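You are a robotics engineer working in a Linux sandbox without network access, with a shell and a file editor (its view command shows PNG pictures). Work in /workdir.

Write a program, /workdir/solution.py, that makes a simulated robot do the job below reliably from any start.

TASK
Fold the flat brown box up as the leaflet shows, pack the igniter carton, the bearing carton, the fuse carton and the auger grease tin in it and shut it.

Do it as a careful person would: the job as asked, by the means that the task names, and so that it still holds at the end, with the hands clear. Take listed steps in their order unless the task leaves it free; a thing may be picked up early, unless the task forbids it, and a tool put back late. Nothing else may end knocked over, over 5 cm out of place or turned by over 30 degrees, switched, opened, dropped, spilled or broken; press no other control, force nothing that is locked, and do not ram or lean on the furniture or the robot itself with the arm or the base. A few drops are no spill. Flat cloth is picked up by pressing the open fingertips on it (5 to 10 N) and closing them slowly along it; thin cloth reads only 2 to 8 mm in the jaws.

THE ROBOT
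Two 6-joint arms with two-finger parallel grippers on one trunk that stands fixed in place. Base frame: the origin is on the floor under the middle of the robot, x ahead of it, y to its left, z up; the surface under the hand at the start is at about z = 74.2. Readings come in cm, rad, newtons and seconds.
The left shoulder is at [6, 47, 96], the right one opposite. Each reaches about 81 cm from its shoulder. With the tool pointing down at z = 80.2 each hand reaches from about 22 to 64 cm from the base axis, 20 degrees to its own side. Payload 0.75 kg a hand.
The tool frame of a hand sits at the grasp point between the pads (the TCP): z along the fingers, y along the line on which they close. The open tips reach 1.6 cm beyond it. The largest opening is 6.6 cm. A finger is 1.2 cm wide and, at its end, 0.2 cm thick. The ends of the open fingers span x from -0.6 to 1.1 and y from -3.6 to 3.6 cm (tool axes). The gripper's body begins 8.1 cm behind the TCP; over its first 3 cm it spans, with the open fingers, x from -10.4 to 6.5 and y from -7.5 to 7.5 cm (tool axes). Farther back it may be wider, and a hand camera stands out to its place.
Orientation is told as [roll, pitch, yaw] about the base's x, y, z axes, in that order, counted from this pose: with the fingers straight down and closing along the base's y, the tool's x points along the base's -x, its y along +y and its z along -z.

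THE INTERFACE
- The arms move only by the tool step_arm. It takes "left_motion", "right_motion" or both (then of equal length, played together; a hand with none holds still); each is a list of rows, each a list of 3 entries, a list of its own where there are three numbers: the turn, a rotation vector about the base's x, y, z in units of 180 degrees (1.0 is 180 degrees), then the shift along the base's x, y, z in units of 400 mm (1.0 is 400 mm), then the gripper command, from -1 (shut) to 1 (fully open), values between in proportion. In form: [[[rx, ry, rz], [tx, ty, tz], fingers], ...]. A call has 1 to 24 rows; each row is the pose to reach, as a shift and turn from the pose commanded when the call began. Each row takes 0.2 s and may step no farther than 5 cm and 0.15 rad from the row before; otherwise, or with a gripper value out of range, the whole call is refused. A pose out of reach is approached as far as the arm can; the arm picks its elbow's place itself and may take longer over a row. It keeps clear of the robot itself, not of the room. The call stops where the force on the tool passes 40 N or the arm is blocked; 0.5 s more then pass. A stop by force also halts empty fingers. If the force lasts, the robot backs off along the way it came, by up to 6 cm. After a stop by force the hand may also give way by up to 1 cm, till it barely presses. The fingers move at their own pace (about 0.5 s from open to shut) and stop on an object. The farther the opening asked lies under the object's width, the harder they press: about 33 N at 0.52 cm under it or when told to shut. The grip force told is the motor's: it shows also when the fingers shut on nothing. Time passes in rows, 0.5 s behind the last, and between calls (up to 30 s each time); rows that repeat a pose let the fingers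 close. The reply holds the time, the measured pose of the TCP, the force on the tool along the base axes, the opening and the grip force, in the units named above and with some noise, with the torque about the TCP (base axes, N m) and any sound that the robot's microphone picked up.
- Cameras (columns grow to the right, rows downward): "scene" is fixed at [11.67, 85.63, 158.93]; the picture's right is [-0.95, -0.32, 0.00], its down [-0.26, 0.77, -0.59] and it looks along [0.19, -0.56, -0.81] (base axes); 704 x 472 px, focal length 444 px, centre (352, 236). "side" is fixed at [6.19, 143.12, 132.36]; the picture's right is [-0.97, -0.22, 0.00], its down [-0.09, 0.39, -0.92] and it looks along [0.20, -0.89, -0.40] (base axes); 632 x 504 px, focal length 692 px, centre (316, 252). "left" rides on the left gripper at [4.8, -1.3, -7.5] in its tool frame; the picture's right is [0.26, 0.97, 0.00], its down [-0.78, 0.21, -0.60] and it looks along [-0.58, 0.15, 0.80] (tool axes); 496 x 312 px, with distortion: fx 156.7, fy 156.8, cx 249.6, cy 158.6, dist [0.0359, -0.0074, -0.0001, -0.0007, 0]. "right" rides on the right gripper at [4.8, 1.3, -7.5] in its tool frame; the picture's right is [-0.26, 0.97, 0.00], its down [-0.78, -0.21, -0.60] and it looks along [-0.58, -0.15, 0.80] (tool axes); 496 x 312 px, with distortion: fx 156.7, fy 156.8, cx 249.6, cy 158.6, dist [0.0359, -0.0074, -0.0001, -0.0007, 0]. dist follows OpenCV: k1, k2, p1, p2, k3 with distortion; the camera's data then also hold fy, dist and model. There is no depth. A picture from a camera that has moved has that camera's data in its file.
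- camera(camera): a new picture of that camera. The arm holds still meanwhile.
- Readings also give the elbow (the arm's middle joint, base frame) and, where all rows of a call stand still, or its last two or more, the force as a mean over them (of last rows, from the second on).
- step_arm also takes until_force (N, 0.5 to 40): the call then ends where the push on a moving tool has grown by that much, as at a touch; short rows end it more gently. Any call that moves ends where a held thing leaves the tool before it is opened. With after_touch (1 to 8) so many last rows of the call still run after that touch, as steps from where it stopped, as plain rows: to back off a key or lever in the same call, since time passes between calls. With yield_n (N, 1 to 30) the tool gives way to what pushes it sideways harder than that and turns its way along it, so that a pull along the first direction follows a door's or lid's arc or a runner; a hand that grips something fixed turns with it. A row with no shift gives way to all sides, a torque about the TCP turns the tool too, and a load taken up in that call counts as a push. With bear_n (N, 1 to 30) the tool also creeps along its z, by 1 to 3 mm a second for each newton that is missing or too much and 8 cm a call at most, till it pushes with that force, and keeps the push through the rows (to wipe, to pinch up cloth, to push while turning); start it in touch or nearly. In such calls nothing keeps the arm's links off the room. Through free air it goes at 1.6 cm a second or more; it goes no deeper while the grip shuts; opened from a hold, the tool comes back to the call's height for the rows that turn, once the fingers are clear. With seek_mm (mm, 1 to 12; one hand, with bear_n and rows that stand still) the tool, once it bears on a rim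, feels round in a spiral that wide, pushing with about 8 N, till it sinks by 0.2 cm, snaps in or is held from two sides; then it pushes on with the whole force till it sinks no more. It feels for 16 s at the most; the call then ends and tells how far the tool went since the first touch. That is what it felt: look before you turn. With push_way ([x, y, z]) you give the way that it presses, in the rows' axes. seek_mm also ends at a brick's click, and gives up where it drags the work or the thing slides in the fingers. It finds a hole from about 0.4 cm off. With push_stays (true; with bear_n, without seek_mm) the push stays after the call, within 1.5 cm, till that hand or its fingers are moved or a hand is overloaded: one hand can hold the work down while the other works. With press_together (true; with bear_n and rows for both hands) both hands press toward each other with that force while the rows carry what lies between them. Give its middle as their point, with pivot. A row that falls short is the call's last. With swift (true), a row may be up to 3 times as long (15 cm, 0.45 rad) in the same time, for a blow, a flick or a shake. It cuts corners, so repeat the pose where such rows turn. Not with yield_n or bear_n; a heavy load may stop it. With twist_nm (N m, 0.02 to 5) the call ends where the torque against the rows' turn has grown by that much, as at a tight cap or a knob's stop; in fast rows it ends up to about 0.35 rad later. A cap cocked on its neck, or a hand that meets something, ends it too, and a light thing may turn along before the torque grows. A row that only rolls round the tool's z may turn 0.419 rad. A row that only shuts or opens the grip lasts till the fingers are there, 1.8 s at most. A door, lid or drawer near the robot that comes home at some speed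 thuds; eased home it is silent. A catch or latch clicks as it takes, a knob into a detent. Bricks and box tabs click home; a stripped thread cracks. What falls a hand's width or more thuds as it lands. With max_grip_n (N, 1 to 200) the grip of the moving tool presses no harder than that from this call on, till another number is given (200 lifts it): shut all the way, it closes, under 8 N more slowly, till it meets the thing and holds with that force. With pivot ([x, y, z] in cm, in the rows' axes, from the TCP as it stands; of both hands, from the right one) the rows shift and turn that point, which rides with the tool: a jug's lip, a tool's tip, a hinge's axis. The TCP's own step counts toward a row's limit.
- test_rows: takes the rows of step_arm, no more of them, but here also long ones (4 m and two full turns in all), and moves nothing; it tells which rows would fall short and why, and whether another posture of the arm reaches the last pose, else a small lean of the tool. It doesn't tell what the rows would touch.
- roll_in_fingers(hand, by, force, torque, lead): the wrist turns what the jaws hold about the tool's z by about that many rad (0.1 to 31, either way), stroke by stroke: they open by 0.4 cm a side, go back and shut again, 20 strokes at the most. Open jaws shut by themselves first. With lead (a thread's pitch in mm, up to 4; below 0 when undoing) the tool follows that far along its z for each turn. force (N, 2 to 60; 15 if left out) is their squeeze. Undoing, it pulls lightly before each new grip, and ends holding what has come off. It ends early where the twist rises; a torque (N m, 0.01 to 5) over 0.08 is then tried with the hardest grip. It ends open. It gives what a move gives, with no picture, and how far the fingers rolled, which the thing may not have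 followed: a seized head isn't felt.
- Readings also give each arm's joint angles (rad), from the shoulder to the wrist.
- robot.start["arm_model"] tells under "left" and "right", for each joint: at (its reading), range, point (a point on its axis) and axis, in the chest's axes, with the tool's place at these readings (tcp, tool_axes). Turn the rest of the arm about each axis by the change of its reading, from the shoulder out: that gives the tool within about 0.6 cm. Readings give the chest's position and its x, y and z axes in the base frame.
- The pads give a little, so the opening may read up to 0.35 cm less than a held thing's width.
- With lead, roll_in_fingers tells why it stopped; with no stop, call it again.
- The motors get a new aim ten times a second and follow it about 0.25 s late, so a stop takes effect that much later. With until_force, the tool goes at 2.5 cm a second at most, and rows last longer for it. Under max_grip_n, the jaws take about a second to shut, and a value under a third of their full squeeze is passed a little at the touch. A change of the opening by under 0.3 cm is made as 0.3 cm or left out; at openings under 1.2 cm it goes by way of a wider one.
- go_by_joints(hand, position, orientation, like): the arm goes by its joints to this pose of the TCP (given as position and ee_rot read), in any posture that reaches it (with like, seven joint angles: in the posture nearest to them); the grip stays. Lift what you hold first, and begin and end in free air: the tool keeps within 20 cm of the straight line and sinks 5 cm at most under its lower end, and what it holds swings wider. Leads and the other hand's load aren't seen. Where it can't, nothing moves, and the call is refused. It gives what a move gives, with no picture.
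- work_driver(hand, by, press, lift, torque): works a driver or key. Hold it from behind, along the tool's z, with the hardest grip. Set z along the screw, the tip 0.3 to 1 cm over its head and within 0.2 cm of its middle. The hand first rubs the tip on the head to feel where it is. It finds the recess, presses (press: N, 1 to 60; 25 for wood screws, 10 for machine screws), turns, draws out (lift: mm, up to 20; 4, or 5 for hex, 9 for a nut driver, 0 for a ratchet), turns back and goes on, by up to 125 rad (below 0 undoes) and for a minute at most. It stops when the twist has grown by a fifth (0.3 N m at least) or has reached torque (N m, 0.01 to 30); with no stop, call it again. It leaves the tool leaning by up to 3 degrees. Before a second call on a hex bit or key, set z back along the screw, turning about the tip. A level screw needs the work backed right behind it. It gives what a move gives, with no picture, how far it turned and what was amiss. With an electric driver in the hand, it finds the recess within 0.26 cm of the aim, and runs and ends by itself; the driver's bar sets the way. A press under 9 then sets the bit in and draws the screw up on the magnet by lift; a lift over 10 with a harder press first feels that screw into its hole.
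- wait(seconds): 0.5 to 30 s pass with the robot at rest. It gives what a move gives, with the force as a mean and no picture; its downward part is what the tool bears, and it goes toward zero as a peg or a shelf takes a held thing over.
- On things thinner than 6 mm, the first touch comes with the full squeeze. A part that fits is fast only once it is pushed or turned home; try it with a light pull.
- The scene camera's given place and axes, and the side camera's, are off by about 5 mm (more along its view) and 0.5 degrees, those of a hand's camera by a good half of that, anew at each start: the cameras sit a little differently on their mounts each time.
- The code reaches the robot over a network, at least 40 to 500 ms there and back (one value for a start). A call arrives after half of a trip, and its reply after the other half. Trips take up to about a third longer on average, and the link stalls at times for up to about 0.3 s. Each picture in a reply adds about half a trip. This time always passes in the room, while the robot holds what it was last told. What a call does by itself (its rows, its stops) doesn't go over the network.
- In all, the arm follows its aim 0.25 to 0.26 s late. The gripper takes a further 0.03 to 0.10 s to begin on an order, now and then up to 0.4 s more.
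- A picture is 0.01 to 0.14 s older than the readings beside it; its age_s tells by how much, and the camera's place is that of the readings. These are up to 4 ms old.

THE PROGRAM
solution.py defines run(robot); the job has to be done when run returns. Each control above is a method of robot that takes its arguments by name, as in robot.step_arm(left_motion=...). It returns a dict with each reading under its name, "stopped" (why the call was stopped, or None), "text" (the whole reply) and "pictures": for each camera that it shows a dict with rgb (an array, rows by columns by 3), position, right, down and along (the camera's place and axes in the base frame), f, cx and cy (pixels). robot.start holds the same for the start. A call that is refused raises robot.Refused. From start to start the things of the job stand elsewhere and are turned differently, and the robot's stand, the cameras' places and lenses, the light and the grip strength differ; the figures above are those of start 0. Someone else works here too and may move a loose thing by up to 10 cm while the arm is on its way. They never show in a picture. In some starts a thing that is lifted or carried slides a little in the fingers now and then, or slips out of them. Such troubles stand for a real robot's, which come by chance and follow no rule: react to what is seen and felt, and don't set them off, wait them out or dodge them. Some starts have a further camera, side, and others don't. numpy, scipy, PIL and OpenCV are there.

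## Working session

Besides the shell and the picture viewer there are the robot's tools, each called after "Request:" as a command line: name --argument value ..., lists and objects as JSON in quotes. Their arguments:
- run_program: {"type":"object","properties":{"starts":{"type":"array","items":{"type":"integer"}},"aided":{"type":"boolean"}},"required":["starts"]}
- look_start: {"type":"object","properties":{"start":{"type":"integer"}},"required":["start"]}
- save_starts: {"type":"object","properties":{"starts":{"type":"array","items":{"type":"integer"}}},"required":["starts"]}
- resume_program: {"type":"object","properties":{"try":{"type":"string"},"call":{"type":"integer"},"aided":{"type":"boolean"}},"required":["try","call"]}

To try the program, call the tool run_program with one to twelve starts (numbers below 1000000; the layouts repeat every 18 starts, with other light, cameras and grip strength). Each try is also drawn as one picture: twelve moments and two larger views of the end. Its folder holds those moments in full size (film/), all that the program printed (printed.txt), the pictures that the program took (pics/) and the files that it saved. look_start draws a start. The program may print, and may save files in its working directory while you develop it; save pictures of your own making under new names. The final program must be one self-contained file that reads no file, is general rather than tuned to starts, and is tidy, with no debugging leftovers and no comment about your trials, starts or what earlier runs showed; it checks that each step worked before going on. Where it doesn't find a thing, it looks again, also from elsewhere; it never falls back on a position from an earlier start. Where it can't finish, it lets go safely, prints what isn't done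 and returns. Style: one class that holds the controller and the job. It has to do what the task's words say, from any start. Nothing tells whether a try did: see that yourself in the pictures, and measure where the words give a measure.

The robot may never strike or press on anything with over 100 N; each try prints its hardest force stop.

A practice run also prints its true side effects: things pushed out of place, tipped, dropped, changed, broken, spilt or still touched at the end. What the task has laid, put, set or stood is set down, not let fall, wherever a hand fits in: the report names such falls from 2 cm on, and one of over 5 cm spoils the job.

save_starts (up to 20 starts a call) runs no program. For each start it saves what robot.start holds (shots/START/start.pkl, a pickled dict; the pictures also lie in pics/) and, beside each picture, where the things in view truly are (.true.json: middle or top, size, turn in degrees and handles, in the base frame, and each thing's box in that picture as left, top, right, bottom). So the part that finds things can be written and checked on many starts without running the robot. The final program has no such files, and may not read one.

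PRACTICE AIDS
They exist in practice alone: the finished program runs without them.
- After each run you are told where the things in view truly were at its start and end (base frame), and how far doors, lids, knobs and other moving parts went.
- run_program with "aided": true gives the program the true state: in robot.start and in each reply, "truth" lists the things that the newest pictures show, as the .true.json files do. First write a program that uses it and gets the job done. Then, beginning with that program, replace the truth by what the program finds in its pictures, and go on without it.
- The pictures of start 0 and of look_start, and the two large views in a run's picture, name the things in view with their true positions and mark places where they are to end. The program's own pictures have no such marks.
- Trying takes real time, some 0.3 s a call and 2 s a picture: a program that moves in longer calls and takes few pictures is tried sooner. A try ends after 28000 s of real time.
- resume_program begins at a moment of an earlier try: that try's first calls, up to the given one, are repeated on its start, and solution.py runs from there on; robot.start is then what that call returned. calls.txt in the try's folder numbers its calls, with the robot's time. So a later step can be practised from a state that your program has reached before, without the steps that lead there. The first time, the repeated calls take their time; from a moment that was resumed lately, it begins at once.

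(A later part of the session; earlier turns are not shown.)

```bash
cd /workdir && cat src/2_sight.py
```

```text
class Part:
    # ---------------------------------------------------------------- cameras
    def new_camera(self, name, picture):
        """A camera's mount, and which of the errors to be measured are its own and its arm's."""
        arm = self.arms.get(name)
        p, R = self.forward(arm, arm.q)[:2] if arm else (np.zeros(3), np.eye(3))
        u, _, vt = np.linalg.svd(np.column_stack([picture[k] for k in ('right', 'down', 'along')]))
        doubt = np.r_[[.7] * 3, np.radians([.6] * 3)]
        if arm:
            doubt = np.r_[doubt / 2, [.15] * 3, np.radians([1.5, 1, 1, 3, 2, 3])]
        first = sum(len(camera.doubt) for camera in self.cameras.values())
        return SimpleNamespace(name=name, arm=arm, place=R.T @ (picture['position'] - p), axes=R.T @ u @ vt,
                               doubt=doubt, errors=first + np.arange(len(doubt)), gains=np.ones(3))

    def balance(self, name, picture):
        """Take a camera's colour cast out, by the blue of the table."""
        view = self.new_view(name, picture)
        rgb = self.from_above(view, view.rgb, (45, 8), 24, 0, 0.5)[0]
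        tones = np.log(rgb[rgb.max(2) > 70] + 8)
        if len(tones) > 300:
            warmth = tones[:, 0] - tones[:, 2]
            table = np.median((tones - tones[:, 1:2])[warmth < np.percentile(warmth, 4) + 0.12], 0)
            view.camera.gains = np.exp(np.clip(TABLE_TONE - table, -0.1, 0.1))

    def new_view(self, name, picture):
        """A picture without distortion. Its sign is 1 on card, -1 off it and 0 where that can't be told."""
        K = np.array([[picture['f'], 0, picture['cx'] - .5], [0, picture.get('fy', picture['f']), picture['cy'] - .5], Z])
        camera = self.cameras[name]
        rgb = (picture['rgb'] * camera.gains).astype(np.float32)
        if 'dist' in picture:
            rgb = cv2.undistort(rgb, K, np.array(picture['dist'], float))
        rgb = cv2.GaussianBlur(rgb, (0, 0), 0.8)
        red, green, blue = np.log(rgb + 8).transpose(2, 0, 1)
        a, b, light = red - green, green - blue, rgb.max(2)
        card = (light > 40) & (b > 0.13) & (b < 0.8) & (a > 0.03) & (a < b + 0.1)
        other = ~card & (a + b < 0.2) & (light > np.where(a + b < -0.12, 45, 85))
        view = SimpleNamespace(camera=camera, q=camera.arm.q if camera.arm else None, K=K, rgb=rgb, nudge=np.zeros(6),
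                               warmth=rgb[..., 0] - rgb[..., 2], sign=card.astype(np.float32) - other)
        for arm in () if camera.arm else self.arms.values():
            p, R = self.true_pose(arm)
            joints = [arm.points[1], arm.elbow, p - 20 * R[:, 2], p - 13 * R[:, 2]]
            links = np.vstack([np.linspace(a, b, 15) for a, b in zip(joints, joints[1:])])
            for pixel, depth in zip(*self.project(view, links)):
                if depth > 15:
                    cv2.circle(view.sign, pixel.astype(int).tolist(), int(4.2 * K[0, 0] / depth), 0, -1)
        return view

    def views(self, *names):
        return [self.new_view(name, self.call('camera', camera=name)['pictures'][name]) for name in names or self.cameras]

    def view_pose(self, view, change=0):
        camera, error = view.camera, self.errors[view.camera.errors] + change
        p, R = camera.place + error[:3], turn(error[3:6]) @ camera.axes
        if camera.arm:
            P, Q, _ = self.forward(camera.arm, view.q + error[9:])
            p, R = P + error[6:9] + Q @ p, Q @ R
        return p + R @ view.nudge[:3], R @ turn(view.nudge[3:])

    def project(self, view, points, pose=None):
        p, R = pose or self.view_pose(view)
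        seen = (points - p) @ R @ view.K.T
        return seen[..., :2] / np.maximum(seen[..., 2:], 0.5), seen[..., 2]

    def from_above(self, view, image, centre, half, height, cell):
        """What a picture shows on a level square about centre, and where each cell of it is."""
        steps = np.arange(-half, half + cell / 2, cell)
        x, y = np.meshgrid(centre[0] + steps, centre[1] + steps)
        pixels, depth = self.project(view, np.dstack([x, y, np.full_like(x, TABLE + height)]))
        pixels[depth < 1] = -9
        return cv2.remap(image, pixels.astype(np.float32), None, cv2.INTER_LINEAR), np.dstack([x, y])

    # ---------------------------------------------------------------- the box's model
    @property
    def origin(self):
        return vec(*self.box[:2], TABLE)

    @property
    def axes(self):
        return rot(Z, self.box[2])

    def angle(self, name):
        return self.box[STATE.index(name)]

    def expect(self, name, value, doubt):
        self.box[STATE.index(name)], self.doubt[STATE.index(name)] = value, doubt

    def outline(self, corners):
        """Points along a panel's edges: u, v, the edge's direction and whether it is clear of the corners."""
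        points = []
        for a, b in zip(corners, np.roll(corners, -1, 0)):
            steps = np.linspace(0, 1, int(np.linalg.norm(b - a) / 0.55) + 2)[:-1]
            points += [(*(a + s * (b - a)), *unit(b - a), s > 0) for s in steps]
        return np.array(points)

    def shape(self, box):
        """Where the edge points of all panels are in the room, and their panels' axes."""
        frames = {'floor': (rot(Z, box[2]), vec(box[0], box[1], TABLE + CARD / 2))}
        for (name, parent, crease, way, _), angle in zip(PANELS[1:], box[3:]):
            (R, t), Q, crease = frames[parent], rot(vec(way[1], -way[0], 0), angle), vec(*crease, 0)
            frames[name] = R @ Q, t + R @ (crease - Q @ crease)
        R, t = (np.array(part)[self.owner] for part in zip(*frames.values()))
        return t + R[:, :, 0] * self.plain[:, :1] + R[:, :, 1] * self.plain[:, 1:2], R

    def silhouette(self, view, points, R, pose=None):
        pixels, depth = self.project(view, points[:, None] + vec(-.5, .5)[:, None] * CARD * R[:, None, :, 2], pose)
        mask = np.zeros(view.sign.shape, np.uint8)
        pixels, ahead = np.round(pixels * 4).astype(np.int32), depth.min(1) > 0.5
        for i in range(len(PANELS)):
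            corners = pixels[ahead & (self.owner == i)].reshape(-1, 2)
            if len(corners):
                cv2.fillConvexPoly(mask, cv2.convexHull(corners), 1, shift=2)
        return mask

    def edges(self, view, points, R, reach):
        """Match the model's silhouette to card edges within reach pixels.

        Gives the matched points' numbers, their offsets to the card's face, and slopes whose product with
        a point in the camera's axes is its distance from its edge in pixels. Notes in the view which points
        the picture bears out (1) or gainsays (-1)."""
        pose = self.view_pose(view)
        along = R[:, :, 0] * self.plain[:, 2:3] + R[:, :, 1] * self.plain[:, 3:4]
        out = np.cross(along, points - pose[0])
        out *= np.sign(np.sum(out * np.cross(along, R[:, :, 2]), 1))[:, None]
        face = CARD / 2 * np.sign(np.sum(out * R[:, :, 2], 1))[:, None] * R[:, :, 2]
        pixels, depth = self.project(view, points + face, pose)
        normal = (out @ pose[1])[:, :2]
        normal /= np.linalg.norm(normal, axis=1, keepdims=True) + 1e-9

        def profile(image, steps, border=0):
            at = (pixels[:, None] + steps[:, None] * normal[:, None]).astype(np.float32)
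            return cv2.remap(image, at, None, cv2.INTER_LINEAR, borderValue=border)

        covered = profile(self.silhouette(view, points, R, pose), vec(-4, 2, 4, 6), 1)
        exposed = covered[:, 1:].max(1) == 0
        exposed &= (depth > 3) & (self.plain[:, 4] > 0)
        steps = np.arange(-reach - 4, reach + 4.1, 0.5)
        warmth, sign = profile(view.warmth, steps), profile(view.sign, steps)
        inside, outside = profile(view.sign, vec(-3, 3)).T
        view.verdict = exposed * covered[:, 0] * np.where(inside * outside < -0.8, np.sign(inside), -1. * (inside * outside > 0.8))
        ray = points - pose[0]
        behind = pose[0][0] + ray[:, 0] * (pose[0][2] - TABLE) / np.maximum(-ray[:, 2], 1)
        view.verdict[(behind < self.table_edge + 1.5) & (outside > 0)] = 0
        drop = warmth[:, 7:-9] - warmth[:, 9:-7]
        peak = np.zeros(drop.shape, bool)
        peak[:, 1:-1] = (drop[:, 1:-1] >= drop[:, :-2]) & (drop[:, 1:-1] > drop[:, 2:])
        peak &= (sign[:, 3:-13] > .9) & (sign[:, 14:-2] < -.9) & (sign[:, 16:] < -.9)
        score = drop * peak / (1 + (steps[8:-8] / reach) ** 2)
        which = np.flatnonzero(exposed & (score.max(1) > 3))
        best = score[which].argmax(1)
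        before, top, after = (drop[which, best + k] for k in (-1, 0, 1))
        offset = steps[8:-8][best] + (before - after) / (before - 2 * top + after) / 4 - 0.15
        found = pixels[which] + offset[:, None] * normal[which]
        lines = np.column_stack([normal[which], -np.sum(normal[which] * found, 1)])
        return which, face[which], lines @ view.K / depth[which, None]

    def adjust(self, views, expected, reaches, tune):
        """Fit the box's state, and with tune the cameras' and arms' errors too, to the edges in views."""
        free = np.flatnonzero(self.doubt)
        tuned = slice(len(free), len(free) + len(self.errors))
        firmness = block_diag(np.diag(self.doubt[free] ** -2), np.linalg.inv(self.error_doubt),
                              *[np.diag(np.r_[[.06] * 3, [.002] * 3] ** -2)] * len(views))
        prior = np.r_[expected[free], self.errors, np.zeros(6 * len(views))]
        for reach in reaches:
            points, R = self.shape(self.box)
            moves = np.array([self.shape(self.box + .01 * e)[0] - points for e in np.eye(len(STATE))[free]]) / .01
            rows, gaps = [], []
            for i, view in enumerate(views):
                which, face, slopes = self.edges(view, points, R, reach)
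                p, Q = self.view_pose(view)
                seen = (points[which] + face - p) @ Q
                J, twist = np.zeros((len(which), len(prior))), -np.hstack([slopes, np.cross(seen, slopes)])
                J[:, :len(free)] = np.sum(moves[:, which] * (slopes @ Q.T), 2).T
                for k, change in zip(view.camera.errors, 1e-4 * np.eye(len(view.camera.errors))) if tune else ():
                    moved, turned = self.view_pose(view, change)
                    J[:, tuned.start + k] = twist @ np.r_[(moved - p) @ Q, rotvec(Q.T @ turned)] / 1e-4
                J[:, tuned.stop + 6 * i:][:, :6] = twist
                rows.append(J)
                gaps.append(np.sum(slopes * seen, 1))
            J, gap = np.vstack(rows), np.concatenate(gaps)
            now = np.concatenate([self.box[free], self.errors] + [view.nudge for view in views])
            step = np.zeros(len(now))
            for scale in reach / vec(2, 4, 6, 6):
                weight = 0.25 / (scale ** 2 + (gap + J @ step) ** 2)
                spread = np.linalg.inv((J.T * weight) @ J + firmness)
                step = -spread @ (J.T @ (weight * gap) + firmness @ (now - prior))
            now += step
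            self.box[free], self.errors = now[:len(free)], now[tuned]
            for view, nudge in zip(views, now[tuned.stop:].reshape(-1, 6)):
                view.nudge = nudge
        self.doubt[free] = np.sqrt(np.diag(spread))[:len(free)]
        self.error_doubt = (spread + spread.T)[tuned, tuned] / 2
        for hand, arm in self.arms.items():
            arm.shift, arm.offset = np.split(self.errors[self.cameras[hand].errors[6:]], [3])

    def slide_into_place(self, views, expected):
        """Search about a state in coarse steps for the silhouette that covers most card and least else."""
        poses = [self.view_pose(view) for view in views]
        free = np.flatnonzero(self.doubt > np.r_[.7, .7, [3] * (len(STATE) - 2)])

        def rated(box):
            points, R = self.shape(box)
            cover = sum(cv2.sumElems(v.sign * self.silhouette(v, points, R, pose))[0] for v, pose in zip(views, poses))
            return SimpleNamespace(worth=cover - 40 * np.sum(((box - expected)[free] / self.doubt[free]) ** 2), box=box, expected=expected)

        ways = list(np.diag(self.doubt)[free])
        for a, b in (('back', 'lid'), ('front', 'inner')):
            if STATE.index(a) in free and STATE.index(b) in free:
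                ways.append(self.doubt[STATE.index(a)] * (np.equal(STATE, a) - 1.25 * np.equal(STATE, b)))
        best = rated(expected.copy())
        for size in (1, 1, .5, .5, .25, .25, .12, .12):
            for way in ways:
                best = max([best] + [rated(best.box + size * k * way) for k in (-2, -1, 1, 2)], key=lambda trial: trial.worth)
        return best

    def borne_out(self, views, *names):
        """The share of the silhouette (of the named panels) that the pictures confirm."""
        mine = np.isin(self.owner, [i for i, panel in enumerate(PANELS) if panel[0] in names or not names])
        verdicts = np.array([view.verdict[mine] for view in views])
        return np.sum(verdicts > 0) / (np.sum(verdicts != 0) + 3)

    def fit(self, views, tune=False):
        """Bring the box's state up to date. It may be as expected or as last seen, and it may have been moved."""
        expected, doubt, errors = self.box.copy(), self.doubt.copy(), (self.errors, self.error_doubt)
        doubt[3:] = np.where(doubt[3:] > 0, np.hypot(doubt[3:], 2), 0)
        unchanged = np.where((doubt > 3) & (np.abs(self.last_seen - expected) > 15), self.last_seen, expected)
        unchanged[:3] = expected[:3]
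        for off in (vec(1, 1, 3), vec(5, 5, 12)):
            self.doubt = np.r_[np.maximum(doubt[:3], off), doubt[3:]]
            best = self.slide_into_place(views, expected)
            if np.any(unchanged != expected):
                other = self.slide_into_place(views, unchanged)
                best = other if other.worth > best.worth + 60 else best
            self.box = best.box
            self.adjust(views, best.expected, (12, 8, 5, 3, 3), tune)
            if self.borne_out(views) > 0.7:
                self.last_seen = self.box.copy()
                return True
            self.errors, self.error_doubt = errors
            for view in views:
                view.nudge = np.zeros(6)
        self.box, self.doubt = expected, doubt
        return False

    def find_blank(self, views):
        """Search the whole table for the flat blank, and take a first measure of the arms' errors on it."""
        signs, places = zip(*(self.from_above(view, view.sign, (40, 20), 60, CARD, 1.) for view in views))
        best = (-np.inf,)
        for yaw in range(-180, 180, 4):
            pattern = np.zeros((81, 81), np.float32)
            for panel in PANELS:
                cv2.fillPoly(pattern, [np.round(np.array(panel[4]) @ rot(Z, yaw)[:2, :2].T + 40).astype(np.int32)], 1)
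            pattern = 1.5 * pattern - 0.5 * cv2.dilate(pattern, np.ones((7, 7)))
            _, score, _, (column, row) = cv2.minMaxLoc(cv2.filter2D(sum(signs), -1, pattern, borderType=cv2.BORDER_CONSTANT))
            best = max(best, (score, *places[0][row, column], yaw))
        self.box[:3], self.doubt[:3] = best[1:], (4, 4, 8)
        self.adjust(views, self.box.copy(), (26, 22, 18, 14, 10, 7, 5, 3, 3), True)
        return self.borne_out(views) > 0.7

    # ---------------------------------------------------------------- seeing the goods and the table
    def sightings(self, view, name, centre, half, rise):
        """Misfit, x, y and yaw of the tin's green lid, or of a label told by its brightness or by the colour round it."""
        height, size, cell = GOODS[name][2], GOODS[name][3:], 0.12
        rgb, places = self.from_above(view, view.rgb, centre, half, rise + height, cell)
        red, green, blue = rgb.transpose(2, 0, 1) + 8
        image = cv2.morphologyEx(green - np.maximum(red, blue) if name == TIN else rgb.min(2), cv2.MORPH_CLOSE, np.ones((5, 5)))
        masks = [(image > level, 1.1) for level in (range(12, 70, 6) if name == TIN else range(90, 250, 10))]
        if name != TIN:
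            tint = {'igniter carton': red / green, 'bearing carton': blue / red, 'fuse carton': green / blue}[name]
            masks += [((tint < level) & (green > 30), 0.9) for level in np.geomspace(1.08, 1.55, 12)]

        def is_label(middle, sides, yaw):
            rings = (cv2.boxPoints((middle, np.add(sides, margin / cell), yaw)) for margin in (0.36, -0.6))
            rim, label = (tuple(np.linspace(ring, np.roll(ring, 1, 0), 12).round().astype(int).clip(0, len(rgb) - 1).T[::-1]) for ring in rings)
            (r, g, b), white = (np.median(rgb[ring], (0, 1)) for ring in (rim, label))
            hue = {'igniter carton': r > 1.12 * g, 'bearing carton': b > max(1.04 * r, g), 'fuse carton': g > 1.1 * b and 0.8 * g < r < 1.3 * g}
            return (hue[name] and max(r, g, b) > 55 and white.min() > max(90, 0.7 * white.max(), min(r, g, b) + 10)
                    and np.percentile(tint[rim], 60) > 1.04 * np.median(tint[label]))

        for mask, most in masks:
            for contour in cv2.findContours(mask.astype(np.uint8), cv2.RETR_LIST, cv2.CHAIN_APPROX_NONE)[0]:
                middle, sides, yaw = cv2.minAreaRect(contour)
                if min(sides) * cell < 1.5:
                    continue
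                full = (cv2.contourArea(contour) + cv2.contourArea(cv2.convexHull(contour))) / 2 / np.prod(sides)
                misfit = np.abs(np.sort(sides)[::-1] * cell - size).sum() + 4 * abs(full - (0.785 if name == TIN else 0.95))
                if misfit < most and (name == TIN or is_label(middle, sides, yaw)):
                    yield (misfit, *(places[0, 0] + cell * np.array(middle)), yaw + 90 * (sides[1] > sides[0]))

    def find_good(self, views, name, centre, half, rise=0.):
        """Where a thing lies (x, y, yaw) by the view that shows it best, or None."""
        found = [(misfit + np.linalg.norm(self.view_pose(view)[0] - (x, y, TABLE)) / 40, x, y, yaw)
                 for view in views for misfit, x, y, yaw in self.sightings(view, name, centre, half, rise)]
        return np.array(min(found)[1:]) if found else None

    def map_table(self, views):
        """Note the outlines of the table's top and of the leaflet's foot."""
        top, paper = 0, 0
        for view in views:
            rgb, places = self.from_above(view, view.rgb, (45, 0), 60, 0, 0.5)
            red, green, blue = rgb.transpose(2, 0, 1)
            top += 1 * ((blue > 1.08 * red) & (blue > 1.02 * green) & (blue > 60))
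            paper += 1 * ((red > 0.97 * blue) & (red < 1.3 * blue) & (red > 120))

        def hull(mask):
            mask = cv2.morphologyEx(mask.astype(np.uint8), cv2.MORPH_OPEN, np.ones((7, 7)))
            contours = cv2.findContours(mask, cv2.RETR_EXTERNAL, cv2.CHAIN_APPROX_SIMPLE)[0]
            column, row = cv2.convexHull(max(contours, key=cv2.contourArea, default=np.int32([[[-1, -1]]])))[:, 0].T
            return places[row, column].astype(np.float32)

        self.table = hull(top > 1)
        self.table_edge = self.table[:, 0].min()
        self.leaflet = hull((paper > top) & (places[..., 0] > 42) & (places[..., 1] > -20) & (places[..., 1] < 55))

    def inside(self, polygon, points):
        """How far each point lies inside a polygon."""
        return np.array([cv2.pointPolygonTest(np.float32(polygon), (float(p[0]), float(p[1])), True) for p in points])
```

```bash
cd /workdir && cat src/3_goods.py src/9_tail.py
```

```text
class Part:
    # ---------------------------------------------------------------- looking about
    def aloft(self, x, y, height, yaw, lean_y=0, lean_x=0):
        """A waypoint for open fingertips, in the base frame."""
        R = tool(yaw, lean_y, lean_x)
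        return SimpleNamespace(p=vec(x, y, TABLE + height) - 1.6 * R[:, 2], R=R, touch=1.6 * Z, grip=OPEN, push=np.zeros(3), q=None)

    def survey(self):
        """Find the blank, the goods and the table's top, and measure the arms' errors."""
        views = []
        for name, picture in self.robot.start['pictures'].items():
            self.balance(name, picture)
            views.append(self.new_view(name, picture))
        for left, right in (((33, 24, 25, 0, 0, 5), (33, -18, 25, 0, 0, 5)), ((37, 30, 23, -90, -10), (38, -32, 23, 90)),
                            ((36, 20, 22, 60, -20, 5), (38, -13, 22, 90, 12)), ((30, 22, 22, -40, 10, 10), (33, -4, 21, -30, 30, 5))):
            self.travel(self.aloft(*left), self.aloft(*right))
            views += self.views(*HANDS)
        if not self.find_blank(views):
            raise Trouble('the flat box is not to be seen')
        self.map_table(views)
        for name in GOODS:
            self.goods[name] = self.find_good(views, name, (42, -15), 36)

    def look(self, *hands, tune=False, glance=False):
        """Fit the box's state to new pictures, taken with the named hands high over it."""
        for u, v, height in ((0, 0, 22), (4, 4, 26), (-4, -2, 24)):
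            places = {'left': (self.box[0] + u, self.box[1] + 15 + v, height, 0, -15),
                      'right': (self.box[0] + u - 1, min(self.box[1] - 12 - v, -3), height, 0, 20)}
            raised = 15 < self.angle('back') and self.angle('back') + self.angle('lid') < 150
            if raised:
                places['left'] = (self.box[0] + u, self.box[1] + 32 - v, height + 6, 0, -25)
            if hands:
                self.travel(**{hand: self.aloft(min(places[hand][0], 41), *places[hand][1:]) for hand in hands}, height=22 if raised else 9)
            if self.fit(self.views(*('scene', *HANDS) * glance), tune):
                return
            glance = False
        raise Trouble('the box does not look as it should')

    def calibrate(self):
        """Measure the arms' errors on the flat blank, in postures like those of the work."""
        views = []
        for left, right in (((33, 26, 12, -90, -30), (33, -8, 12, 90, 28)), ((39, 20, 13, 90, -12), (40, -8, 11, 0, 30, 10)),
                            ((33, 30, 14, 0, -25), (32, -1, 13, -90, 10)), ((35, 20, 12, -60, -50), (34, -6, 12, 20, 50)),
                            ((34, 34, 15, 150, 5, 15), (35, -6, 16, 150, 5, 15))):
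            self.travel(self.aloft(*left), self.aloft(*right))
            views += self.views(*HANDS)
        self.fit(views, tune=True)

    # ---------------------------------------------------------------- handling the goods
    def footprint(self, name, pose):
        length, width = GOODS[name][:2]
        corners = [vec(*cs(a)) * length / 2 for a in range(0, 360, 30)] if name == TIN else np.array(
            mirrored([(length / 2, -width / 2), (length / 2, width / 2)]))
        return pose[:2] + corners @ rot(Z, pose[2])[:2, :2].T

    def gap_between(self, a, b):
        def rim(corners):
            return np.vstack([np.linspace(p, q, 5) for p, q in zip(corners, np.roll(corners, 1, 0))])
        return -max(self.inside(a, rim(b)).max(), self.inside(b, rim(a)).max())

    def hand_points(self, way, width):
        """Points on the outside of a hand's fingers, rail and cameras."""
        points = [(x * (0.6 + 0.32 * s), y * (width / 2 + out * (0.2 + 0.36 * s)), s)
                  for s in (0, 1, 2, 3, 4, 5, 7) for x in (-1, 0, 1) for y in (-1, 1) for out in (0, 1)]
        points += [(x, y, 9.3) for x in (-3, 3) for y in (-7.5, 0, 7.5)]
        points += [(x, y, s) for x, s in ((6.5, 8.5), (-7, 9.7), (-11.5, 11), (-11.5, 15)) for y in (-2.5, 2.5)]
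        return way.p + (np.array(points) * (1, 1, -1) + 1.6 * Z) @ way.R.T

    def has_room(self, way, width, name):
        """Whether a hand there is clear of the robot's stand, the leaflet, the box and the other goods."""
        points = self.hand_points(way, width)
        height = points[:, 2] - TABLE
        if np.any((points[:, 0] < 19.5) & (points[:, 0] * 2 < 50 - height) & (height > 3) & (height < 11)):
            return False
        if np.any(self.inside(self.leaflet, points) > 0.33 * height - 1) or height[84:].min() < 3:
            return False
        for other, pose in self.goods.items():
            if other != name and pose is not None and self.inside(self.footprint(other, pose), points[height < 2.5]).max() > -0.35:
                return False
        edges = self.shape(self.box)[0]
        edges = edges[edges[:, 2] > TABLE + 2]
        return not np.any((np.linalg.norm(edges[:, None, :2] - points[:, :2], axis=2) < 0.6) & (edges[:, None, 2] > points[:, 2] - 0.5))

    def hold_on(self, pose, rise, twist, lean, tilt=0):
        """The hand's pose about a thing that lies at pose, rise over the table."""
        R = rot(Z, pose[2] + twist) @ tool(0, tilt, lean)
        p = vec(*pose[:2], TABLE + rise + 0.55 + 0.6 * abs(cs(lean)[1]) + 0.8 * cs(lean)[0] + abs(tilt) / 40) - 0.8 * R[:, 2]
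        return SimpleNamespace(p=p, R=R, touch=1.6 * Z, grip=None, push=np.zeros(3), q=None)

    def holds(self, hand, name, pose, rise, slack, leans=(0, 12, -12, 22, -22, 32, -32, 40, -40), tilt=0):
        """Ways for a hand to hold a thing that lies at pose: twist, lean, tilt and joint angles, the best first."""
        length, width = GOODS[name][:2]
        arm = self.arms[hand]
        for lean in leans:
            found = []
            for twist in range(0, 360, 20 if name == TIN else 90 if length == width else 180):
                way = self.hold_on(pose, rise, twist, lean, tilt)
                if np.hypot(*(way.p - 20 * way.R[:, 2] - arm.points[1])[:2]) > 55.5:
                    continue
                q = self.joints_for(arm, way.p, way.R)
                if q is not None and abs(q[5]) < 2.8 and q[4] > 0.3 and self.has_room(way, min(OPEN, width + slack), name):
                    found.append((abs(q[5]) + 2 * abs(q[3]), twist, lean, tilt, q))
            yield from (hold[1:] for hold in sorted(found, key=lambda hold: hold[0]))

    def takes(self, hand, name):
        """The holds on a thing where it lies; with the jaws aslant only if there is no other way."""
        pose = self.goods[name]
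        for tilts in ((0,), (12, -12), (20, -20)):
            found = [hold for tilt in tilts for hold in self.holds(hand, name, pose, self.rise_at(pose), 2, tilt=tilt)]
            if found:
                return found
        return []

    def plan_transfer(self, hand, name, targets, rise):
        """Holds at the thing and at the first of targets that it can be brought to, or None."""
        takes = self.takes(hand, name)
        leans = list(dict.fromkeys(take[1] for take in takes))
        for target in targets if takes else ():
            for twist, lean, _, q in self.holds(hand, name, target, rise, 0.9, leans):
                take = min((take for take in takes if take[1] == lean), key=lambda take: abs(take[3][5] - q[5]))
                return SimpleNamespace(hand=hand, take=take[:3], slot=self.in_box(target), place=(rise, twist, lean))

    def in_box(self, pose):
        return np.r_[self.axes[:2, :2].T @ (pose[:2] - self.box[:2]), pose[2] - self.box[2]]

    def in_room(self, slot):
        return self.box[:3] + np.r_[self.axes[:2, :2] @ slot[:2], slot[2]]

    def rise_at(self, pose):
        u, v, _ = self.in_box(pose)
        return CARD if abs(u) < 10 and abs(v) < 9 else 0.

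    def search_goods(self, near=(30, -24)):
        """Look for the things that have been lost from sight, from one place after another."""
        places = ((30, -24, 90, -15), (42, -16, 90, -15), (30, -8, 0, 0, -15), (30, -32, 0, 0, -15),
                  (30, 0, 0, 15, -15), (42, -16, -90, 15), (38, -8, 90, 20), (38, -34, 90, -5))
        for x, y, *turned in sorted(places, key=lambda place: np.hypot(place[0] - near[0], place[1] - near[1])):
            lost = [name for name, pose in self.goods.items() if pose is None]
            if not lost:
                return
            self.travel(right=self.aloft(x, y, 24, *turned))
            views = self.views('right')
            self.goods.update({name: self.find_good(views, name, (42, -12), 38) for name in lost})
        for name, pose in self.goods.items():
            if pose is None:
                raise Trouble(f'the {name} is not to be seen')

    def transfer(self, name, choose, height):
        """Pick a thing up and set it down where choose(name) plans to, passing height over the table."""
        width = GOODS[name][1]
        for back in (8.5, 8.5, 12, 6.5, 10):
            self.search_goods()
            if self.angle('front') > 83 and self.is_packed(name):
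                return
            plan, before = choose(name), self.goods[name]
            hand = plan.hand
            take = self.hold_on(before, 0, *plan.take)
            take.p = take.p - back * take.R[:, 2]
            self.travel(**{hand: self.raised(take, 0, OPEN)}, height=height, max_grip_n=GOODS_GRIP)
            now = self.goods[name] = self.find_good(self.views(hand), name, before, 17, self.rise_at(before))
            if now is None:
                continue
            turned = 0 if name == TIN else (now[2] - before[2] + 45) % 90 - 45
            if np.linalg.norm(now[:2] - before[:2]) < 1.2 and abs(turned) < 8:
                break
        else:
            raise Trouble(f'the {name} cannot be got hold of')
        take = self.hold_on(np.r_[now[:2], before[2] + turned], self.rise_at(now), *plan.take)
        self.move(**{hand: self.raised(take, 2.6, min(OPEN, width + 2))}, free=[hand])
        self.move(**{hand: take}, step=1.5, free=[hand])
        self.move(**{hand: self.raised(take, 0, 0)}, dwell=7)
        base = np.insert(self.footprint(name, now), 2, TABLE + self.rise_at(now), axis=1)
        self.goods[name], self.carrying = None, (base - take.p) @ take.R

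        def place(rise=0., grip=None):
            return self.raised(self.hold_on(self.in_room(plan.slot), *plan.place), rise, grip)

        try:
            if abs(self.arms[hand].width - width) > 0.6:
                raise Trouble(f'the {name} is not between the fingers')
            if plan.place[0]:
                self.approach(lambda: {hand: place()}, gaps=(5.6, 1.2), height=height)
            else:
                self.travel(**{hand: place(1.2)}, height=height)
            self.move(**{hand: place(-0.1)}, step=0.5)
        except Trouble:
            if abs(self.arms[hand].width - width) < 0.6:
                self.travel(**{hand: take}, height=height)
            raise
        finally:
            self.carrying = None
        self.move(**{hand: place(0, min(OPEN, width + 0.9))}, dwell=3)
        self.move(**{hand: place(4)}, step=1.5)
        self.move(**{hand: [place(7), place(9, OPEN)]}, free=[hand])
        self.goods[name] = self.find_good(self.views(hand), name, self.in_room(plan.slot), 12, plan.place[0])

    def in_the_way(self, name, pose):
        return self.footprint(name, pose)[:, 1].max() > self.free_line or np.hypot(pose[0] - 6, pose[1] + 47) > 55

    def free_places(self, name, places):
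        for gap in (2.4, 1.0):
            for place in places:
                corners = self.footprint(name, place)
                if self.inside(self.table, corners).min() > 0.8 and self.inside(self.leaflet, corners).max() < -3 and all(
                        self.gap_between(corners, self.footprint(other, pose)) > gap
                        for other, pose in self.goods.items() if other != name and pose is not None):
                    yield place

    def plan_parking(self, name):
        """Plan to set a thing aside; out of the right hand's reach, the left turns it and brings it nearer."""
        yaws = (0, 90) if GOODS[name][0] > GOODS[name][1] else (0,)
        places = [vec(x, y, yaw) for x in range(27, 57) for y in np.arange(-40, -19., 1.) for yaw in yaws]
        places = [p for p in places if not self.in_the_way(name, p + 0.7 * Y)]
        places.sort(key=lambda p: p[0] - (GOODS[name][0] > 10) * 4 * (p[2] == 0) + 0.6 * abs(p[1] + 23))
        plan = self.plan_transfer('right', name, self.free_places(name, places), 0)
        if plan is None and not self.takes('right', name):
            places = [vec(x, y, 55) for x in range(28, 46, 2) for y in range(-4, 10, 2)]
            edges = self.shape(self.box)[0]
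            places = [p for p in sorted(places, key=lambda p: p[0] + p[1]) if self.inside(self.footprint(name, p), edges[::3]).max() < -0.7]
            plan = self.plan_transfer('left', name, self.free_places(name, places), 0)
        if plan is None:
            raise Trouble(f'the {name} cannot be set aside')
        return plan

    def clear_the_table(self):
        """Set aside whatever lies where the box will be folded."""
        for _ in range(10):
            self.search_goods()
            names = sorted((name for name in GOODS if self.in_the_way(name, self.goods[name])), key=lambda name: self.goods[name][1])
            if not names:
                return
            try:
                self.transfer(names[0], self.plan_parking, 4.5)
            except Trouble:
                self.back_off()
            if self.arms['left'].grip and self.here('left').p[2] < TABLE + 16:
                self.travel(left=self.aloft(33, 24, 20, 0))
        raise Trouble('the table could not be cleared')

    def is_packed(self, name):
        pose = self.goods[name]
        return pose is not None and np.all(np.abs(self.footprint(name, self.in_box(pose))) < (10.1, 9.1))

    def plan_packing(self, name):
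        slots = [SLOTS[name] + vec(du, dv, 0) for du in (0, -0.5, 0.5, -1, 1) for dv in (0, -0.5, 0.5)]
        for hand in ('right', 'left'):
            plan = self.plan_transfer(hand, name, map(self.in_room, slots), CARD)
            if plan is not None:
                return plan
        raise Trouble(f'there is no way to put the {name} in')

    def pack(self):
        """Put the things in one by one, then look for all of them afresh."""
        def put_in(name):
            if np.any(np.abs(self.box[:3] - PACKING_PLACE) > (2, 2, 7)):
                self.bring(PACKING_PLACE)
                self.goods = dict.fromkeys(GOODS)
            self.transfer(name, self.plan_packing, 7.8)

        for _ in range(3):
            for name in GOODS:
                self.attempt(f'packing the {name}', lambda: put_in(name), lambda: self.is_packed(name), 4)
            self.goods = dict.fromkeys(GOODS)
            self.search_goods(self.box[:2])
            if all(map(self.is_packed, GOODS)):
                return
        raise Trouble('not all the things are in the box')

    def back_off(self):
        """Let go and lift both hands clear, each leaning away from the other."""
        steps = (lambda hand: self.here(hand, 0.3 * Z, min(OPEN, self.arms[hand].width + 1.5)),
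                 lambda hand: self.here(hand, -6 * self.here(hand).R[:, 2] + 2 * Z + (Y if hand == 'left' else -Y)))
        for step in steps:
            for hand in HANDS:
                with suppress(Trouble):
                    self.move(**{hand: step(hand)}, dwell=3)
class Part:
    # ---------------------------------------------------------------- the job
    def attempt(self, what, step, done, tries=3):
        """Repeat a step till it is seen to be done."""
        for _ in range(tries):
            if done():
                return
            try:
                step()
            except Trouble as trouble:
                self.recover(trouble)
        if not done():
            raise Trouble(f'{what} did not succeed')

    def recover(self, trouble):
        self.back_off()
        self.look(*HANDS)

    def prepare(self):
        self.survey()
        standing = np.where(np.equal(STATE, 'far side'), 90., 0)
        self.stations = {'far': self.station(32.5, 7.3, 4), 'near': self.station(39.7, 5, 0.5, 8, standing)}
        self.free_line = min(-19, self.stations['near'][1] - 22.5)

    def far_side(self):
        self.drag(self.stations['far'])
        self.calibrate()
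        self.fold_side('far')

    def near_side(self):
        self.fold_side('near')

    def front_ears(self):
        self.fold_ears('front', 7)

    def back_ears(self):
        self.fold_ears('back', 1)

    def shut(self):
        self.attempt('shutting the lid', self.shut_lid, self.is_shut, 4)

    def run(self):
        stages = [('finding the things', self.prepare), ('making room on the table', self.clear_the_table),
                  ('the far side', self.far_side), ('the near side', self.near_side), ('the front ears', self.front_ears),
                  ('the front wall', self.fold_front), ('the back ears', self.back_ears), ('the back wall', self.lid_up),
                  ("the lid's wings and flap", self.wings), ('packing', self.pack), ('shutting the lid', self.shut)]
        while stages:
            try:
                stages[0][1]()
            except (Trouble, self.robot.Refused) as trouble:
                self.back_off()
                print(f"Stopped: {trouble}. Not done: {', '.join(what for what, _ in stages)}.")
                return
            stages.pop(0)
        print('The box is folded, packed and shut.')
```

```bash
cd /workdir && cat src/4_sides.py src/5_front.py
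```

```text
class Part:
    # ---------------------------------------------------------------- shifting the box
    def station(self, x, y, clearance, stiff=0.4, box=None):
        """A place near x and y that keeps the box off the leaflet; stiff tells how much it matters to stay as far out as x."""
        points = self.shape(np.r_[0, 0, 0, (self.box if box is None else box)[3:]])[0]
        points = points[(points[:, 0] > 9) & (points[:, 2] < TABLE + 1)][::3]

        def cost(place):
            crowding = clearance + self.inside(self.leaflet, points @ rot(Z, place[2]).T + place).max()
            return 3 * max(0, crowding) + stiff * max(0, x + 0.1 * abs(place[2]) - place[0]) + np.abs(place - (x, y, 0)) @ (0.3, 0.2, 0.06)

        return min((vec(x + dx, y + dy, yaw) for dx in np.arange(-4, 1.3, 0.25) for dy in range(-4, 5, 2) for yaw in range(-6, 13, 2)), key=cost)

    def reaches(self, hand, way):
        return self.joints_for(self.arms[hand], way.p, way.R) is not None

    def drag(self, place):
        """Slide the flat blank under the fingertips; the right hand joins in where it can reach."""
        def point(v):
            return vec(np.clip(31 - self.box[0] + v * cs(self.box[2])[1], 0, 8), v, CARD)

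        def finger(hand, at, push):
            return self.spot(at, tool(0) if hand == 'left' else tool(90, 25), grip=0, push=-push * Z)

        for patience in np.linspace(1, 2.5, 8):
            gap = place - self.box[:3]
            if np.all(np.abs(gap) < patience * vec(0.7, 1.5, 3)):
                return
            both = self.reaches('right', finger('right', point(-12) - Z, 0))
            points = {'left': point(19), 'right': point(-12)} if both else {'left': point(4)}
            self.approach(lambda: {hand: finger(hand, at, 0) for hand, at in points.items()}, gaps=(3, 0.7), max_grip_n=200)
            gap = place - self.box[:3]
            self.bear(**{hand: finger(hand, at, 11) for hand, at in points.items()})
            points, start = {hand: self.tip(hand) for hand in points}, self.box[:3].copy()
            self.box[:3] += np.r_[1.05 * gap[:2] + 0.3 * unit(gap[:2] + 1e-6), both * (gap[2] + np.clip(gap[2], -2, 2))]
            self.move(**{hand: finger(hand, at, 11) for hand, at in points.items()}, step=2)
            self.move(**{hand: finger(hand, at + 4 * Z, 0) for hand, at in points.items()})
            self.box[:3], self.doubt[:3] = (place if both else np.r_[place[:2], start[2] / 2]), 1 + np.abs(gap) / 5 + (0, 0, 8 * (not both))
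            self.look(*HANDS, tune=True)
        raise Trouble('the flat box does not slide into place')

    def carry(self, hand, hold, place):
        """Slide the box to a place by a wall, at the waypoint hold(grip)."""
        for _ in range(3):
            if np.all(np.abs(place - self.box[:3]) < (0.45, 1.2, 2.5)):
                return
            self.approach(lambda: {hand: hold(4.5)}, gaps=(4, 0), height=7, max_grip_n=200)
            self.move(**{hand: hold(0)}, dwell=3)
            self.box[:3] = place
            self.move(**{hand: hold(0)}, step=2)
            self.move(**{hand: hold(4.5)}, dwell=2)
            self.move(**{hand: self.raised(hold(4.5), 4)})
            self.look(*HANDS)

    def far_wall(self, grip):
        """The left hand's hold on the far side wall, leaning in and away from what stands beyond."""
        return self.spot((9.45, 2, 2.6), tool(90, -22, 16), grip=grip)

    # ---------------------------------------------------------------- the sides
    def break_side(self, end, slant):
        """Lift a flat side: both hands pinch from its edge to the floor, tilt, take a deeper hold in turn and bend it."""
        m = 1 if end == 'far' else -1
        pivots = {'left': vec(m * 9.1, 6, CARD), 'right': vec(m * 9.1, -6, CARD)}
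        leans = {'left': ([0], [0]), 'right': ([9, 42], [25, 17 if m > 0 else 25])}

        def pinch(hands, tilt, width=None, rise=0., grip=None):
            push = np.interp(tilt, [9, 24, 42], [19, 14, 12]) * (rise == 0)
            return {hand: self.spot(pivots[hand] + rise * Z, tool(90, np.interp(tilt, *leans[hand]), m * tilt), -m * X,
                                    width or self.arms[hand].width, grip, -push * Z) for hand in hands}

        def shut(hands, force):
            self.bear(**pinch(hands, slant, OPEN))
            pivots.update({hand: self.tip(hand) for hand in hands})
            self.move(**pinch(hands, slant, 6.0, grip=4.1), max_grip_n=force, dwell=5)

        def let_go(hand, tilt):
            self.move(**pinch([hand], tilt, rise=0.1), dwell=0)
            self.move(**pinch([hand], tilt, OPEN, 0.1, OPEN), dwell=2)

        def check(least):
            if max(self.arms[hand].width for hand in HANDS) < least:
                raise Trouble(f'the {end} side slipped from the fingers')

        if m < 0:
            self.carry('left', self.far_wall, self.stations['near'])
        self.approach(lambda: pinch(HANDS, slant, OPEN, grip=OPEN))
        self.expect(end + ' side', 15, 15)
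        shut(HANDS, 9)
        check(5.2)
        self.move(**pinch(HANDS, 5), swing=0.04)
        for hand in sorted(HANDS, key=lambda hand: self.arms[hand].width):
            check(5.0)
            self.move(**pinch([hand], 5, OPEN, grip=OPEN), dwell=2)
            shut([hand], 11 if hand == 'left' else 13)
        for tilt in (9, 24):
            check(4.3)
            self.move(**pinch(HANDS, tilt), swing=0.05)
            pivots.update({hand: vec(m * (15.0 - self.arms[hand].width - 0.3), pivots[hand][1], self.tip(hand)[2]) for hand in HANDS})
        let_go('left', 24)
        leans['left'] = [0], [-12]
        self.move(**pinch(['left'], 22, OPEN))
        self.move(**pinch(['right'], 42), swing=0.05)
        let_go('right', 42)
        self.move(*([pinch([hand], 0, OPEN, rise)[hand] for rise in (0.3, 8)] for hand in HANDS))
        self.look(*HANDS)

    def sweep_side(self, end):
        """With the floor held down, bend a side far enough over for it to spring back upright."""
        m, name = 1 if end == 'far' else -1, end + ' side'

        def hold():
            return self.spot((0, 5, CARD), tool(-90, -35), grip=0, push=-15 * Z)

        def finger(u, height, push=(0, 0, 0)):
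            return self.spot((m * u, -4.5, height), tool(90, 28, m * np.interp(u, [10, 15], [0, 2])), m * X, OPEN, OPEN, push)

        def beside():
            c, s = cs(self.angle(name))
            return finger(11.35 + 4.93 * c, max(0.2, 4.93 * s - 1.8))

        def bend(angle, push=0):
            (c, s), r, drop = cs(angle), np.interp(angle, [80, 120], [4.93, 4.0]), np.interp(angle, [80, 120], [1.6, 0])
            return finger(10.15 + r * c + 0.15 * s, max(0.2 + 0.05 * push, 0.15 + r * s - 0.15 * c - drop),
                          (-m * push * (s if angle > 90 else 1), 0, push * min(c, 0)))

        def short():
            u, _, height = self.tip('right')
            return self.overbend - np.degrees(np.arctan2(height - 0.15, m * u - 10.15))

        self.approach(lambda: {'left': hold(), 'right': beside()}, max_grip_n=200)
        self.bear(left=hold())
        self.move(right=beside(), dwell=2)
        start, top = self.angle(name), 150
        self.expect(name, 70, 25)
        self.move(right=bend(start, 6), step=0.5)
        self.move(right=[bend(angle, 6) for angle in np.linspace(start, top, int(top - start) // 6 + 2)[1:]], step=0.7)
        for _ in range(2 if m > 0 else 1):
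            if short() > (1.5 if m > 0 else 3):
                top = min(top + (1.5 if m > 0 else 1.1) * short(), 172)
                self.move(right=bend(top, 6), step=0.5)
        self.move(right=self.anchored('right', bend(top, 11)), dwell=0)
        for _ in range(4):
            self.call('wait', seconds=2)
            if short() < -3:
                break
        self.move(right=[bend(135), bend(115), finger(13, 7)])
        self.move(left=self.here('left', 3 * Z))
        self.expect(name, 85, 10)
        ears = end + ' front ear', end + ' back ear'
        for ear in ears:
            self.expect(ear, -15, 14)
        self.look(*HANDS)
        for ear in ears:
            self.expect(ear, min(map(self.angle, ears)), 6)
        if self.angle(name) > 65:
            self.overbend += np.clip((87.5 - self.angle(name)) / 0.7, -8, 8)

    def fold_side(self, end):
        name, slants, self.overbend = end + ' side', [-3, -1.5, -4.5, -2, -3.5, -2.5], 147

        def step():
            self.sweep_side(end) if self.angle(name) > 17 else self.break_side(end, slants.pop())

        self.attempt(f'folding the {name}', step, lambda: self.angle(name) > 82, len(slants))
class Part:
    # ---------------------------------------------------------------- the ears and the front wall
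    def hold_floor(self, hand, v, R, push=15):
        def hold():
            return {hand: self.spot((0, v, CARD), R, grip=0, push=-push * Z)}

        self.approach(hold, gaps=(3, 0.7), height=7, max_grip_n=200)
        self.bear(**hold())

    def bend_ear(self, name):
        """Walk an ear round with the outer finger, then squeeze it toward its side wall with the inner one."""
        m, e = 1 if 'far' in name else -1, 1 if 'back' in name else -1
        hand, top = ('left', 163) if e > 0 else ('right', 158)

        def finger(angle, which, width=None, gap=0., height=0.8, push=0, reach=4.3):
            c, s = cs(angle)
            out, tilt = vec(m * c, e * s, 0), np.interp(angle, [0, 40], [10, 0])
            point = vec(m * 10.2, e * 9.35, height + tilt / 9) + reach * vec(-m * s, e * c, 0) + (0.55 * abs(s) + 0.15 + gap) * out
            if width is None:
                width = 10.3 - m * point[0] + np.interp(angle, [45, 70, 100, 140], [0.3, 1.4, 1.4, 0])
            return self.spot(point, tool(-90 * e, -24 * e, m * tilt), which * m * X, width, width, -push * out)

        start, before = np.clip(self.angle(name) - (3 if m > 0 else 10), -90, -10 if m > 0 else -25), self.box[:3].copy()
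        self.approach(lambda: {hand: finger(start, 1, 6, 1.6)}, gaps=(4.5, 0), height=7)
        self.expect(name, 60, 40)
        self.move(**{hand: [finger(angle, 1, np.interp(angle, [30, 80], [6, 4]), push=4) for angle in np.linspace(start, 100, 11)]
                     + [finger(70, 1, 3), finger(50, 1, 3, 0.5), finger(40, 1, 3, 2, reach=6.6)]}, step=1.5)
        self.move(**{hand: [finger(40, -1, 3, 2, reach=6.6), finger(40, -1, 3, 0.6)]
                     + [finger(angle, -1, push=3) for angle in np.linspace(50, 125, 7)]}, step=1.5)
        self.move(**{hand: [finger(angle, -1) for angle in np.linspace(133, top, 4)]}, step=1.5, dwell=5)
        reached = m * self.tip(hand)[0] > 7.5
        self.move(**{hand: [finger(angle, -1) for angle in (150, 135, 120, 100)]
                     + [finger(80, -1, 5.6, 1, height) for height in (0.8, 7)]}, step=1.5)
        self.expect(name, 83, 30)
        self.look(hand)
        if not reached or np.any(np.abs(self.box[:3] - before) > (1, 1, 4)):
            self.expect(name, 20, 45)
            raise Trouble(f'the box gave way to the {name}')

    def fold_ears(self, which, y):
        names = [f'{end} {which} ear' for end in ('far', 'near')]
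        holder = ('left', 4, tool(-90, -32)) if which == 'front' else ('right', -2, tool(0, 25))

        def bend_both():
            place = self.station(35.7, y, 1.5, 2)
            self.carry('left', self.far_wall, place) if which == 'front' else self.bring(place)
            self.hold_floor(*holder)
            for name in names:
                if self.angle(name) < 60:
                    self.bend_ear(name)
                    if self.angle(name) > 60:
                        self.expect(name, 85, 0)
            self.move(**{holder[0]: self.here(holder[0], 7 * Z)}, free=holder[:1])

        self.attempt(f'folding the {which} ears', bend_both, lambda: min(map(self.angle, names)) > 60, 4)

    def front_slope(self):
        return self.angle('front') + (self.angle('rim') + self.angle('inner')) / 2

    def lift_front(self):
        """Tilt the blank by a side wall, get a finger under the front panels and bend them up."""
        def wall(grip, tilt=0, push=0):
            return self.spot((10.35, -1, 2.8 + 36.4 * np.tan(np.radians(tilt))), tool(90, -25 - tilt), grip=grip, push=-push * Z)

        def finger(angle, push=0, gap=0):
            (c, s), lean = cs(angle), np.interp(angle, [12, 60], [35, 20])
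            point = (5.5, -9.15 - 10.4 * c + 2 * cs(lean + 3)[1] - gap, 0.15 + 10.4 * s - 2 * cs(lean + 3)[0])
            return self.spot(point, tool(0, lean), -Y, 5, 5, push * vec(0, s, c))

        self.approach(lambda: {'left': wall(3.5), 'right': finger(10, gap=3.5)}, gaps=(4, 0))
        self.move(wall(0), max_grip_n=25, dwell=4)
        self.move(wall(0, 3.5))
        self.move(right=finger(10), step=1)
        self.move(wall(0, 0, 12))
        self.move(right=[finger(angle, 4) for angle in np.linspace(10, 75, 10)[1:]], step=2)
        self.move(right=[finger(angle) for angle in (60, 45, 30)] + [finger(25, gap=4)], step=2)
        self.move(wall(3), dwell=3)
        self.move(self.here('left', 5 * Z))
        for name, angle, doubt in (('front', 30, 12), ('rim', 0, 3), ('inner', 0, 4)):
            self.expect(name, angle, doubt)
        self.look(*HANDS)

    def roll_front(self):
        """Push the front wall upright, and with one finger behind it roll its inner wall over with the other."""
        fresh = self.angle('rim') + self.angle('inner') < 50

        def low(angle, gap=0):
            c, s = cs(angle)
            return self.spot((0, -9.45 - 10 * c - gap, 10 * s - 1.65), tool(0, 28), Y, 1.5, 1.5, (0, 4 * (gap == 0), 0))

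        def roll(angle, grip=None):
            (c, s), (c2, s2) = cs(angle), cs(min(0.7 * angle, 90))
            lean = min(28 if fresh else 10, np.interp(angle, [90, 115, 135, 160], [28, 24, 13, 0]))
            r = np.interp(angle, [90, 125, 160, 180], [3.6, 4.1, 4.1, 3.8])
            v, height = -9.15 + 0.68 * s2 + r * s - 0.15 * c, 5.05 + 0.68 * c2 + r * c + 0.15 * s
            width = np.interp(angle, [0, 40, 70], [1.5, 0.8, 0.1]) + (v + 9.3) / cs(lean)[0]
            push = np.interp(angle, [0, 30, 110, 140, 170, 180], [3, 5, 7, 10, 10, 4]) * (vec(0, c, -s) if angle < 90 else -Z)
            return self.spot((0, v, height), tool(0, lean), Y, width, width if grip is None else grip, push)

        def behind(v, height, width=OPEN):
            return self.spot((0, v, height), tool(0, 10), -Y, width, width, (0, 5 * (v > -10), 0))

        if fresh:
            self.approach(lambda: {'right': low(self.front_slope(), 3)}, gaps=(4, 0), height=11)
            self.move(right=[low(angle) for angle in np.linspace(self.front_slope(), 85, 6)] + [roll(0)], step=1.5)
            self.move(right=[roll(angle) for angle in range(10, 91, 10)], step=1)
        else:
            self.approach(lambda: {'right': behind(-15, 2.8)}, gaps=(5, 0), height=11)
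            self.move(right=[behind(-11.3, 2.8), behind(-9.5, 4.3), behind(-9.5, 4.3, 4.7)], step=1)
        for name, angle, doubt in (('front', 60, 20), ('rim', 50, 20), ('inner', 65, 25)):
            self.expect(name, angle, doubt)
        for first, last in ((100, 130), (140, 150), (160, 160), (170, 170), (180, 180)):
            self.move(right=[roll(angle) for angle in range(first, last + 1, 10)], step=1)

    def click_tabs(self):
        """Squeeze the double wall shut, then stroke down it with a light grip, so that its tabs drop into their slots."""
        def jaws(height, grip=None, push=0):
            return self.spot((0, -8.8, height), tool(0), grip=grip, push=-push * Z)

        def finger(height, push=0):
            return self.spot((0, -8.45, height), tool(-60), grip=0, push=-push * Z)

        if self.arms['right'].grip > 3:
            self.approach(lambda: {'right': jaws(1.6, 4)}, gaps=(5, 0), height=8)
        for squeeze in (8, 6, 11):
            self.move(right=self.here('right', grip=0), max_grip_n=200, dwell=3)
            if self.arms['right'].width > 1.5:
                raise Trouble('the inner wall is caught')
            self.move(right=self.here('right'), max_grip_n=squeeze, dwell=2)
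            self.move(right=changed(self.here('right', (0.4 - self.tip('right')[2]) * Z), push=-10 * Z), step=0.3, dwell=3)
            self.move(right=self.here('right', 0.3 * Z, 2.6), dwell=2)
            if self.clicks > 1:
                return
            self.move(right=jaws(6.8), max_grip_n=200, free=['right'])
            self.move(right=finger(6.5), free=['right'])
            self.bear(right=finger(5.3, 20))
            self.move(right=finger(6.8))
            if self.clicks > 1:
                return
            self.move(right=[jaws(6.8, 4), jaws(1.6)], free=['right'])

    def close_front(self):
        self.hold_floor('left', 4, tool(90, -32), 18)
        if self.angle('front') < 83:
            self.roll_front()
        self.click_tabs()
        for name, angle in (('front', 90), ('rim', 80), ('inner', 100)):
            self.expect(name, angle, 4 if self.clicks > 1 else 20)
        self.back_off()
        self.look(*HANDS)

    def fold_front(self):
        self.attempt('lifting the front wall', self.lift_front, lambda: self.front_slope() > 20)
        self.attempt('rolling the front wall over', self.close_front, lambda: self.angle('front') > 83 and self.clicks > 0, 4)
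        for name, angle in (('front', 90), ('rim', 82), ('inner', 98), ('far side', 90), ('near side', 90),
                            ('far front ear', 90), ('near front ear', 90)):
            self.expect(name, angle, 0)

    def front_wall(self, grip, height=2.5, tilt=0, push=0):
        """The right hand's hold on the finished front wall, by which it may tip the box toward itself."""
        c, s = cs(tilt)
        return self.spot((0, -9.3 + 0.5 * c - height * s, 0.5 * s + height * c), tool(0, 1 + tilt), grip=grip, push=-push * Z)

    def bring(self, place):
        """Slide the box to a place by its front wall, with the hand stretched out where it is too far for an upright one."""
        if np.hypot(*(self.front_wall(0).p - self.arms['right'].points[1])[:2]) > 55.5:
            self.carry('right', lambda grip: self.spot((-4, -8.8, 2.8), tool(0, 1, 30), grip=grip), place)
        self.carry('right', self.front_wall, place)
```

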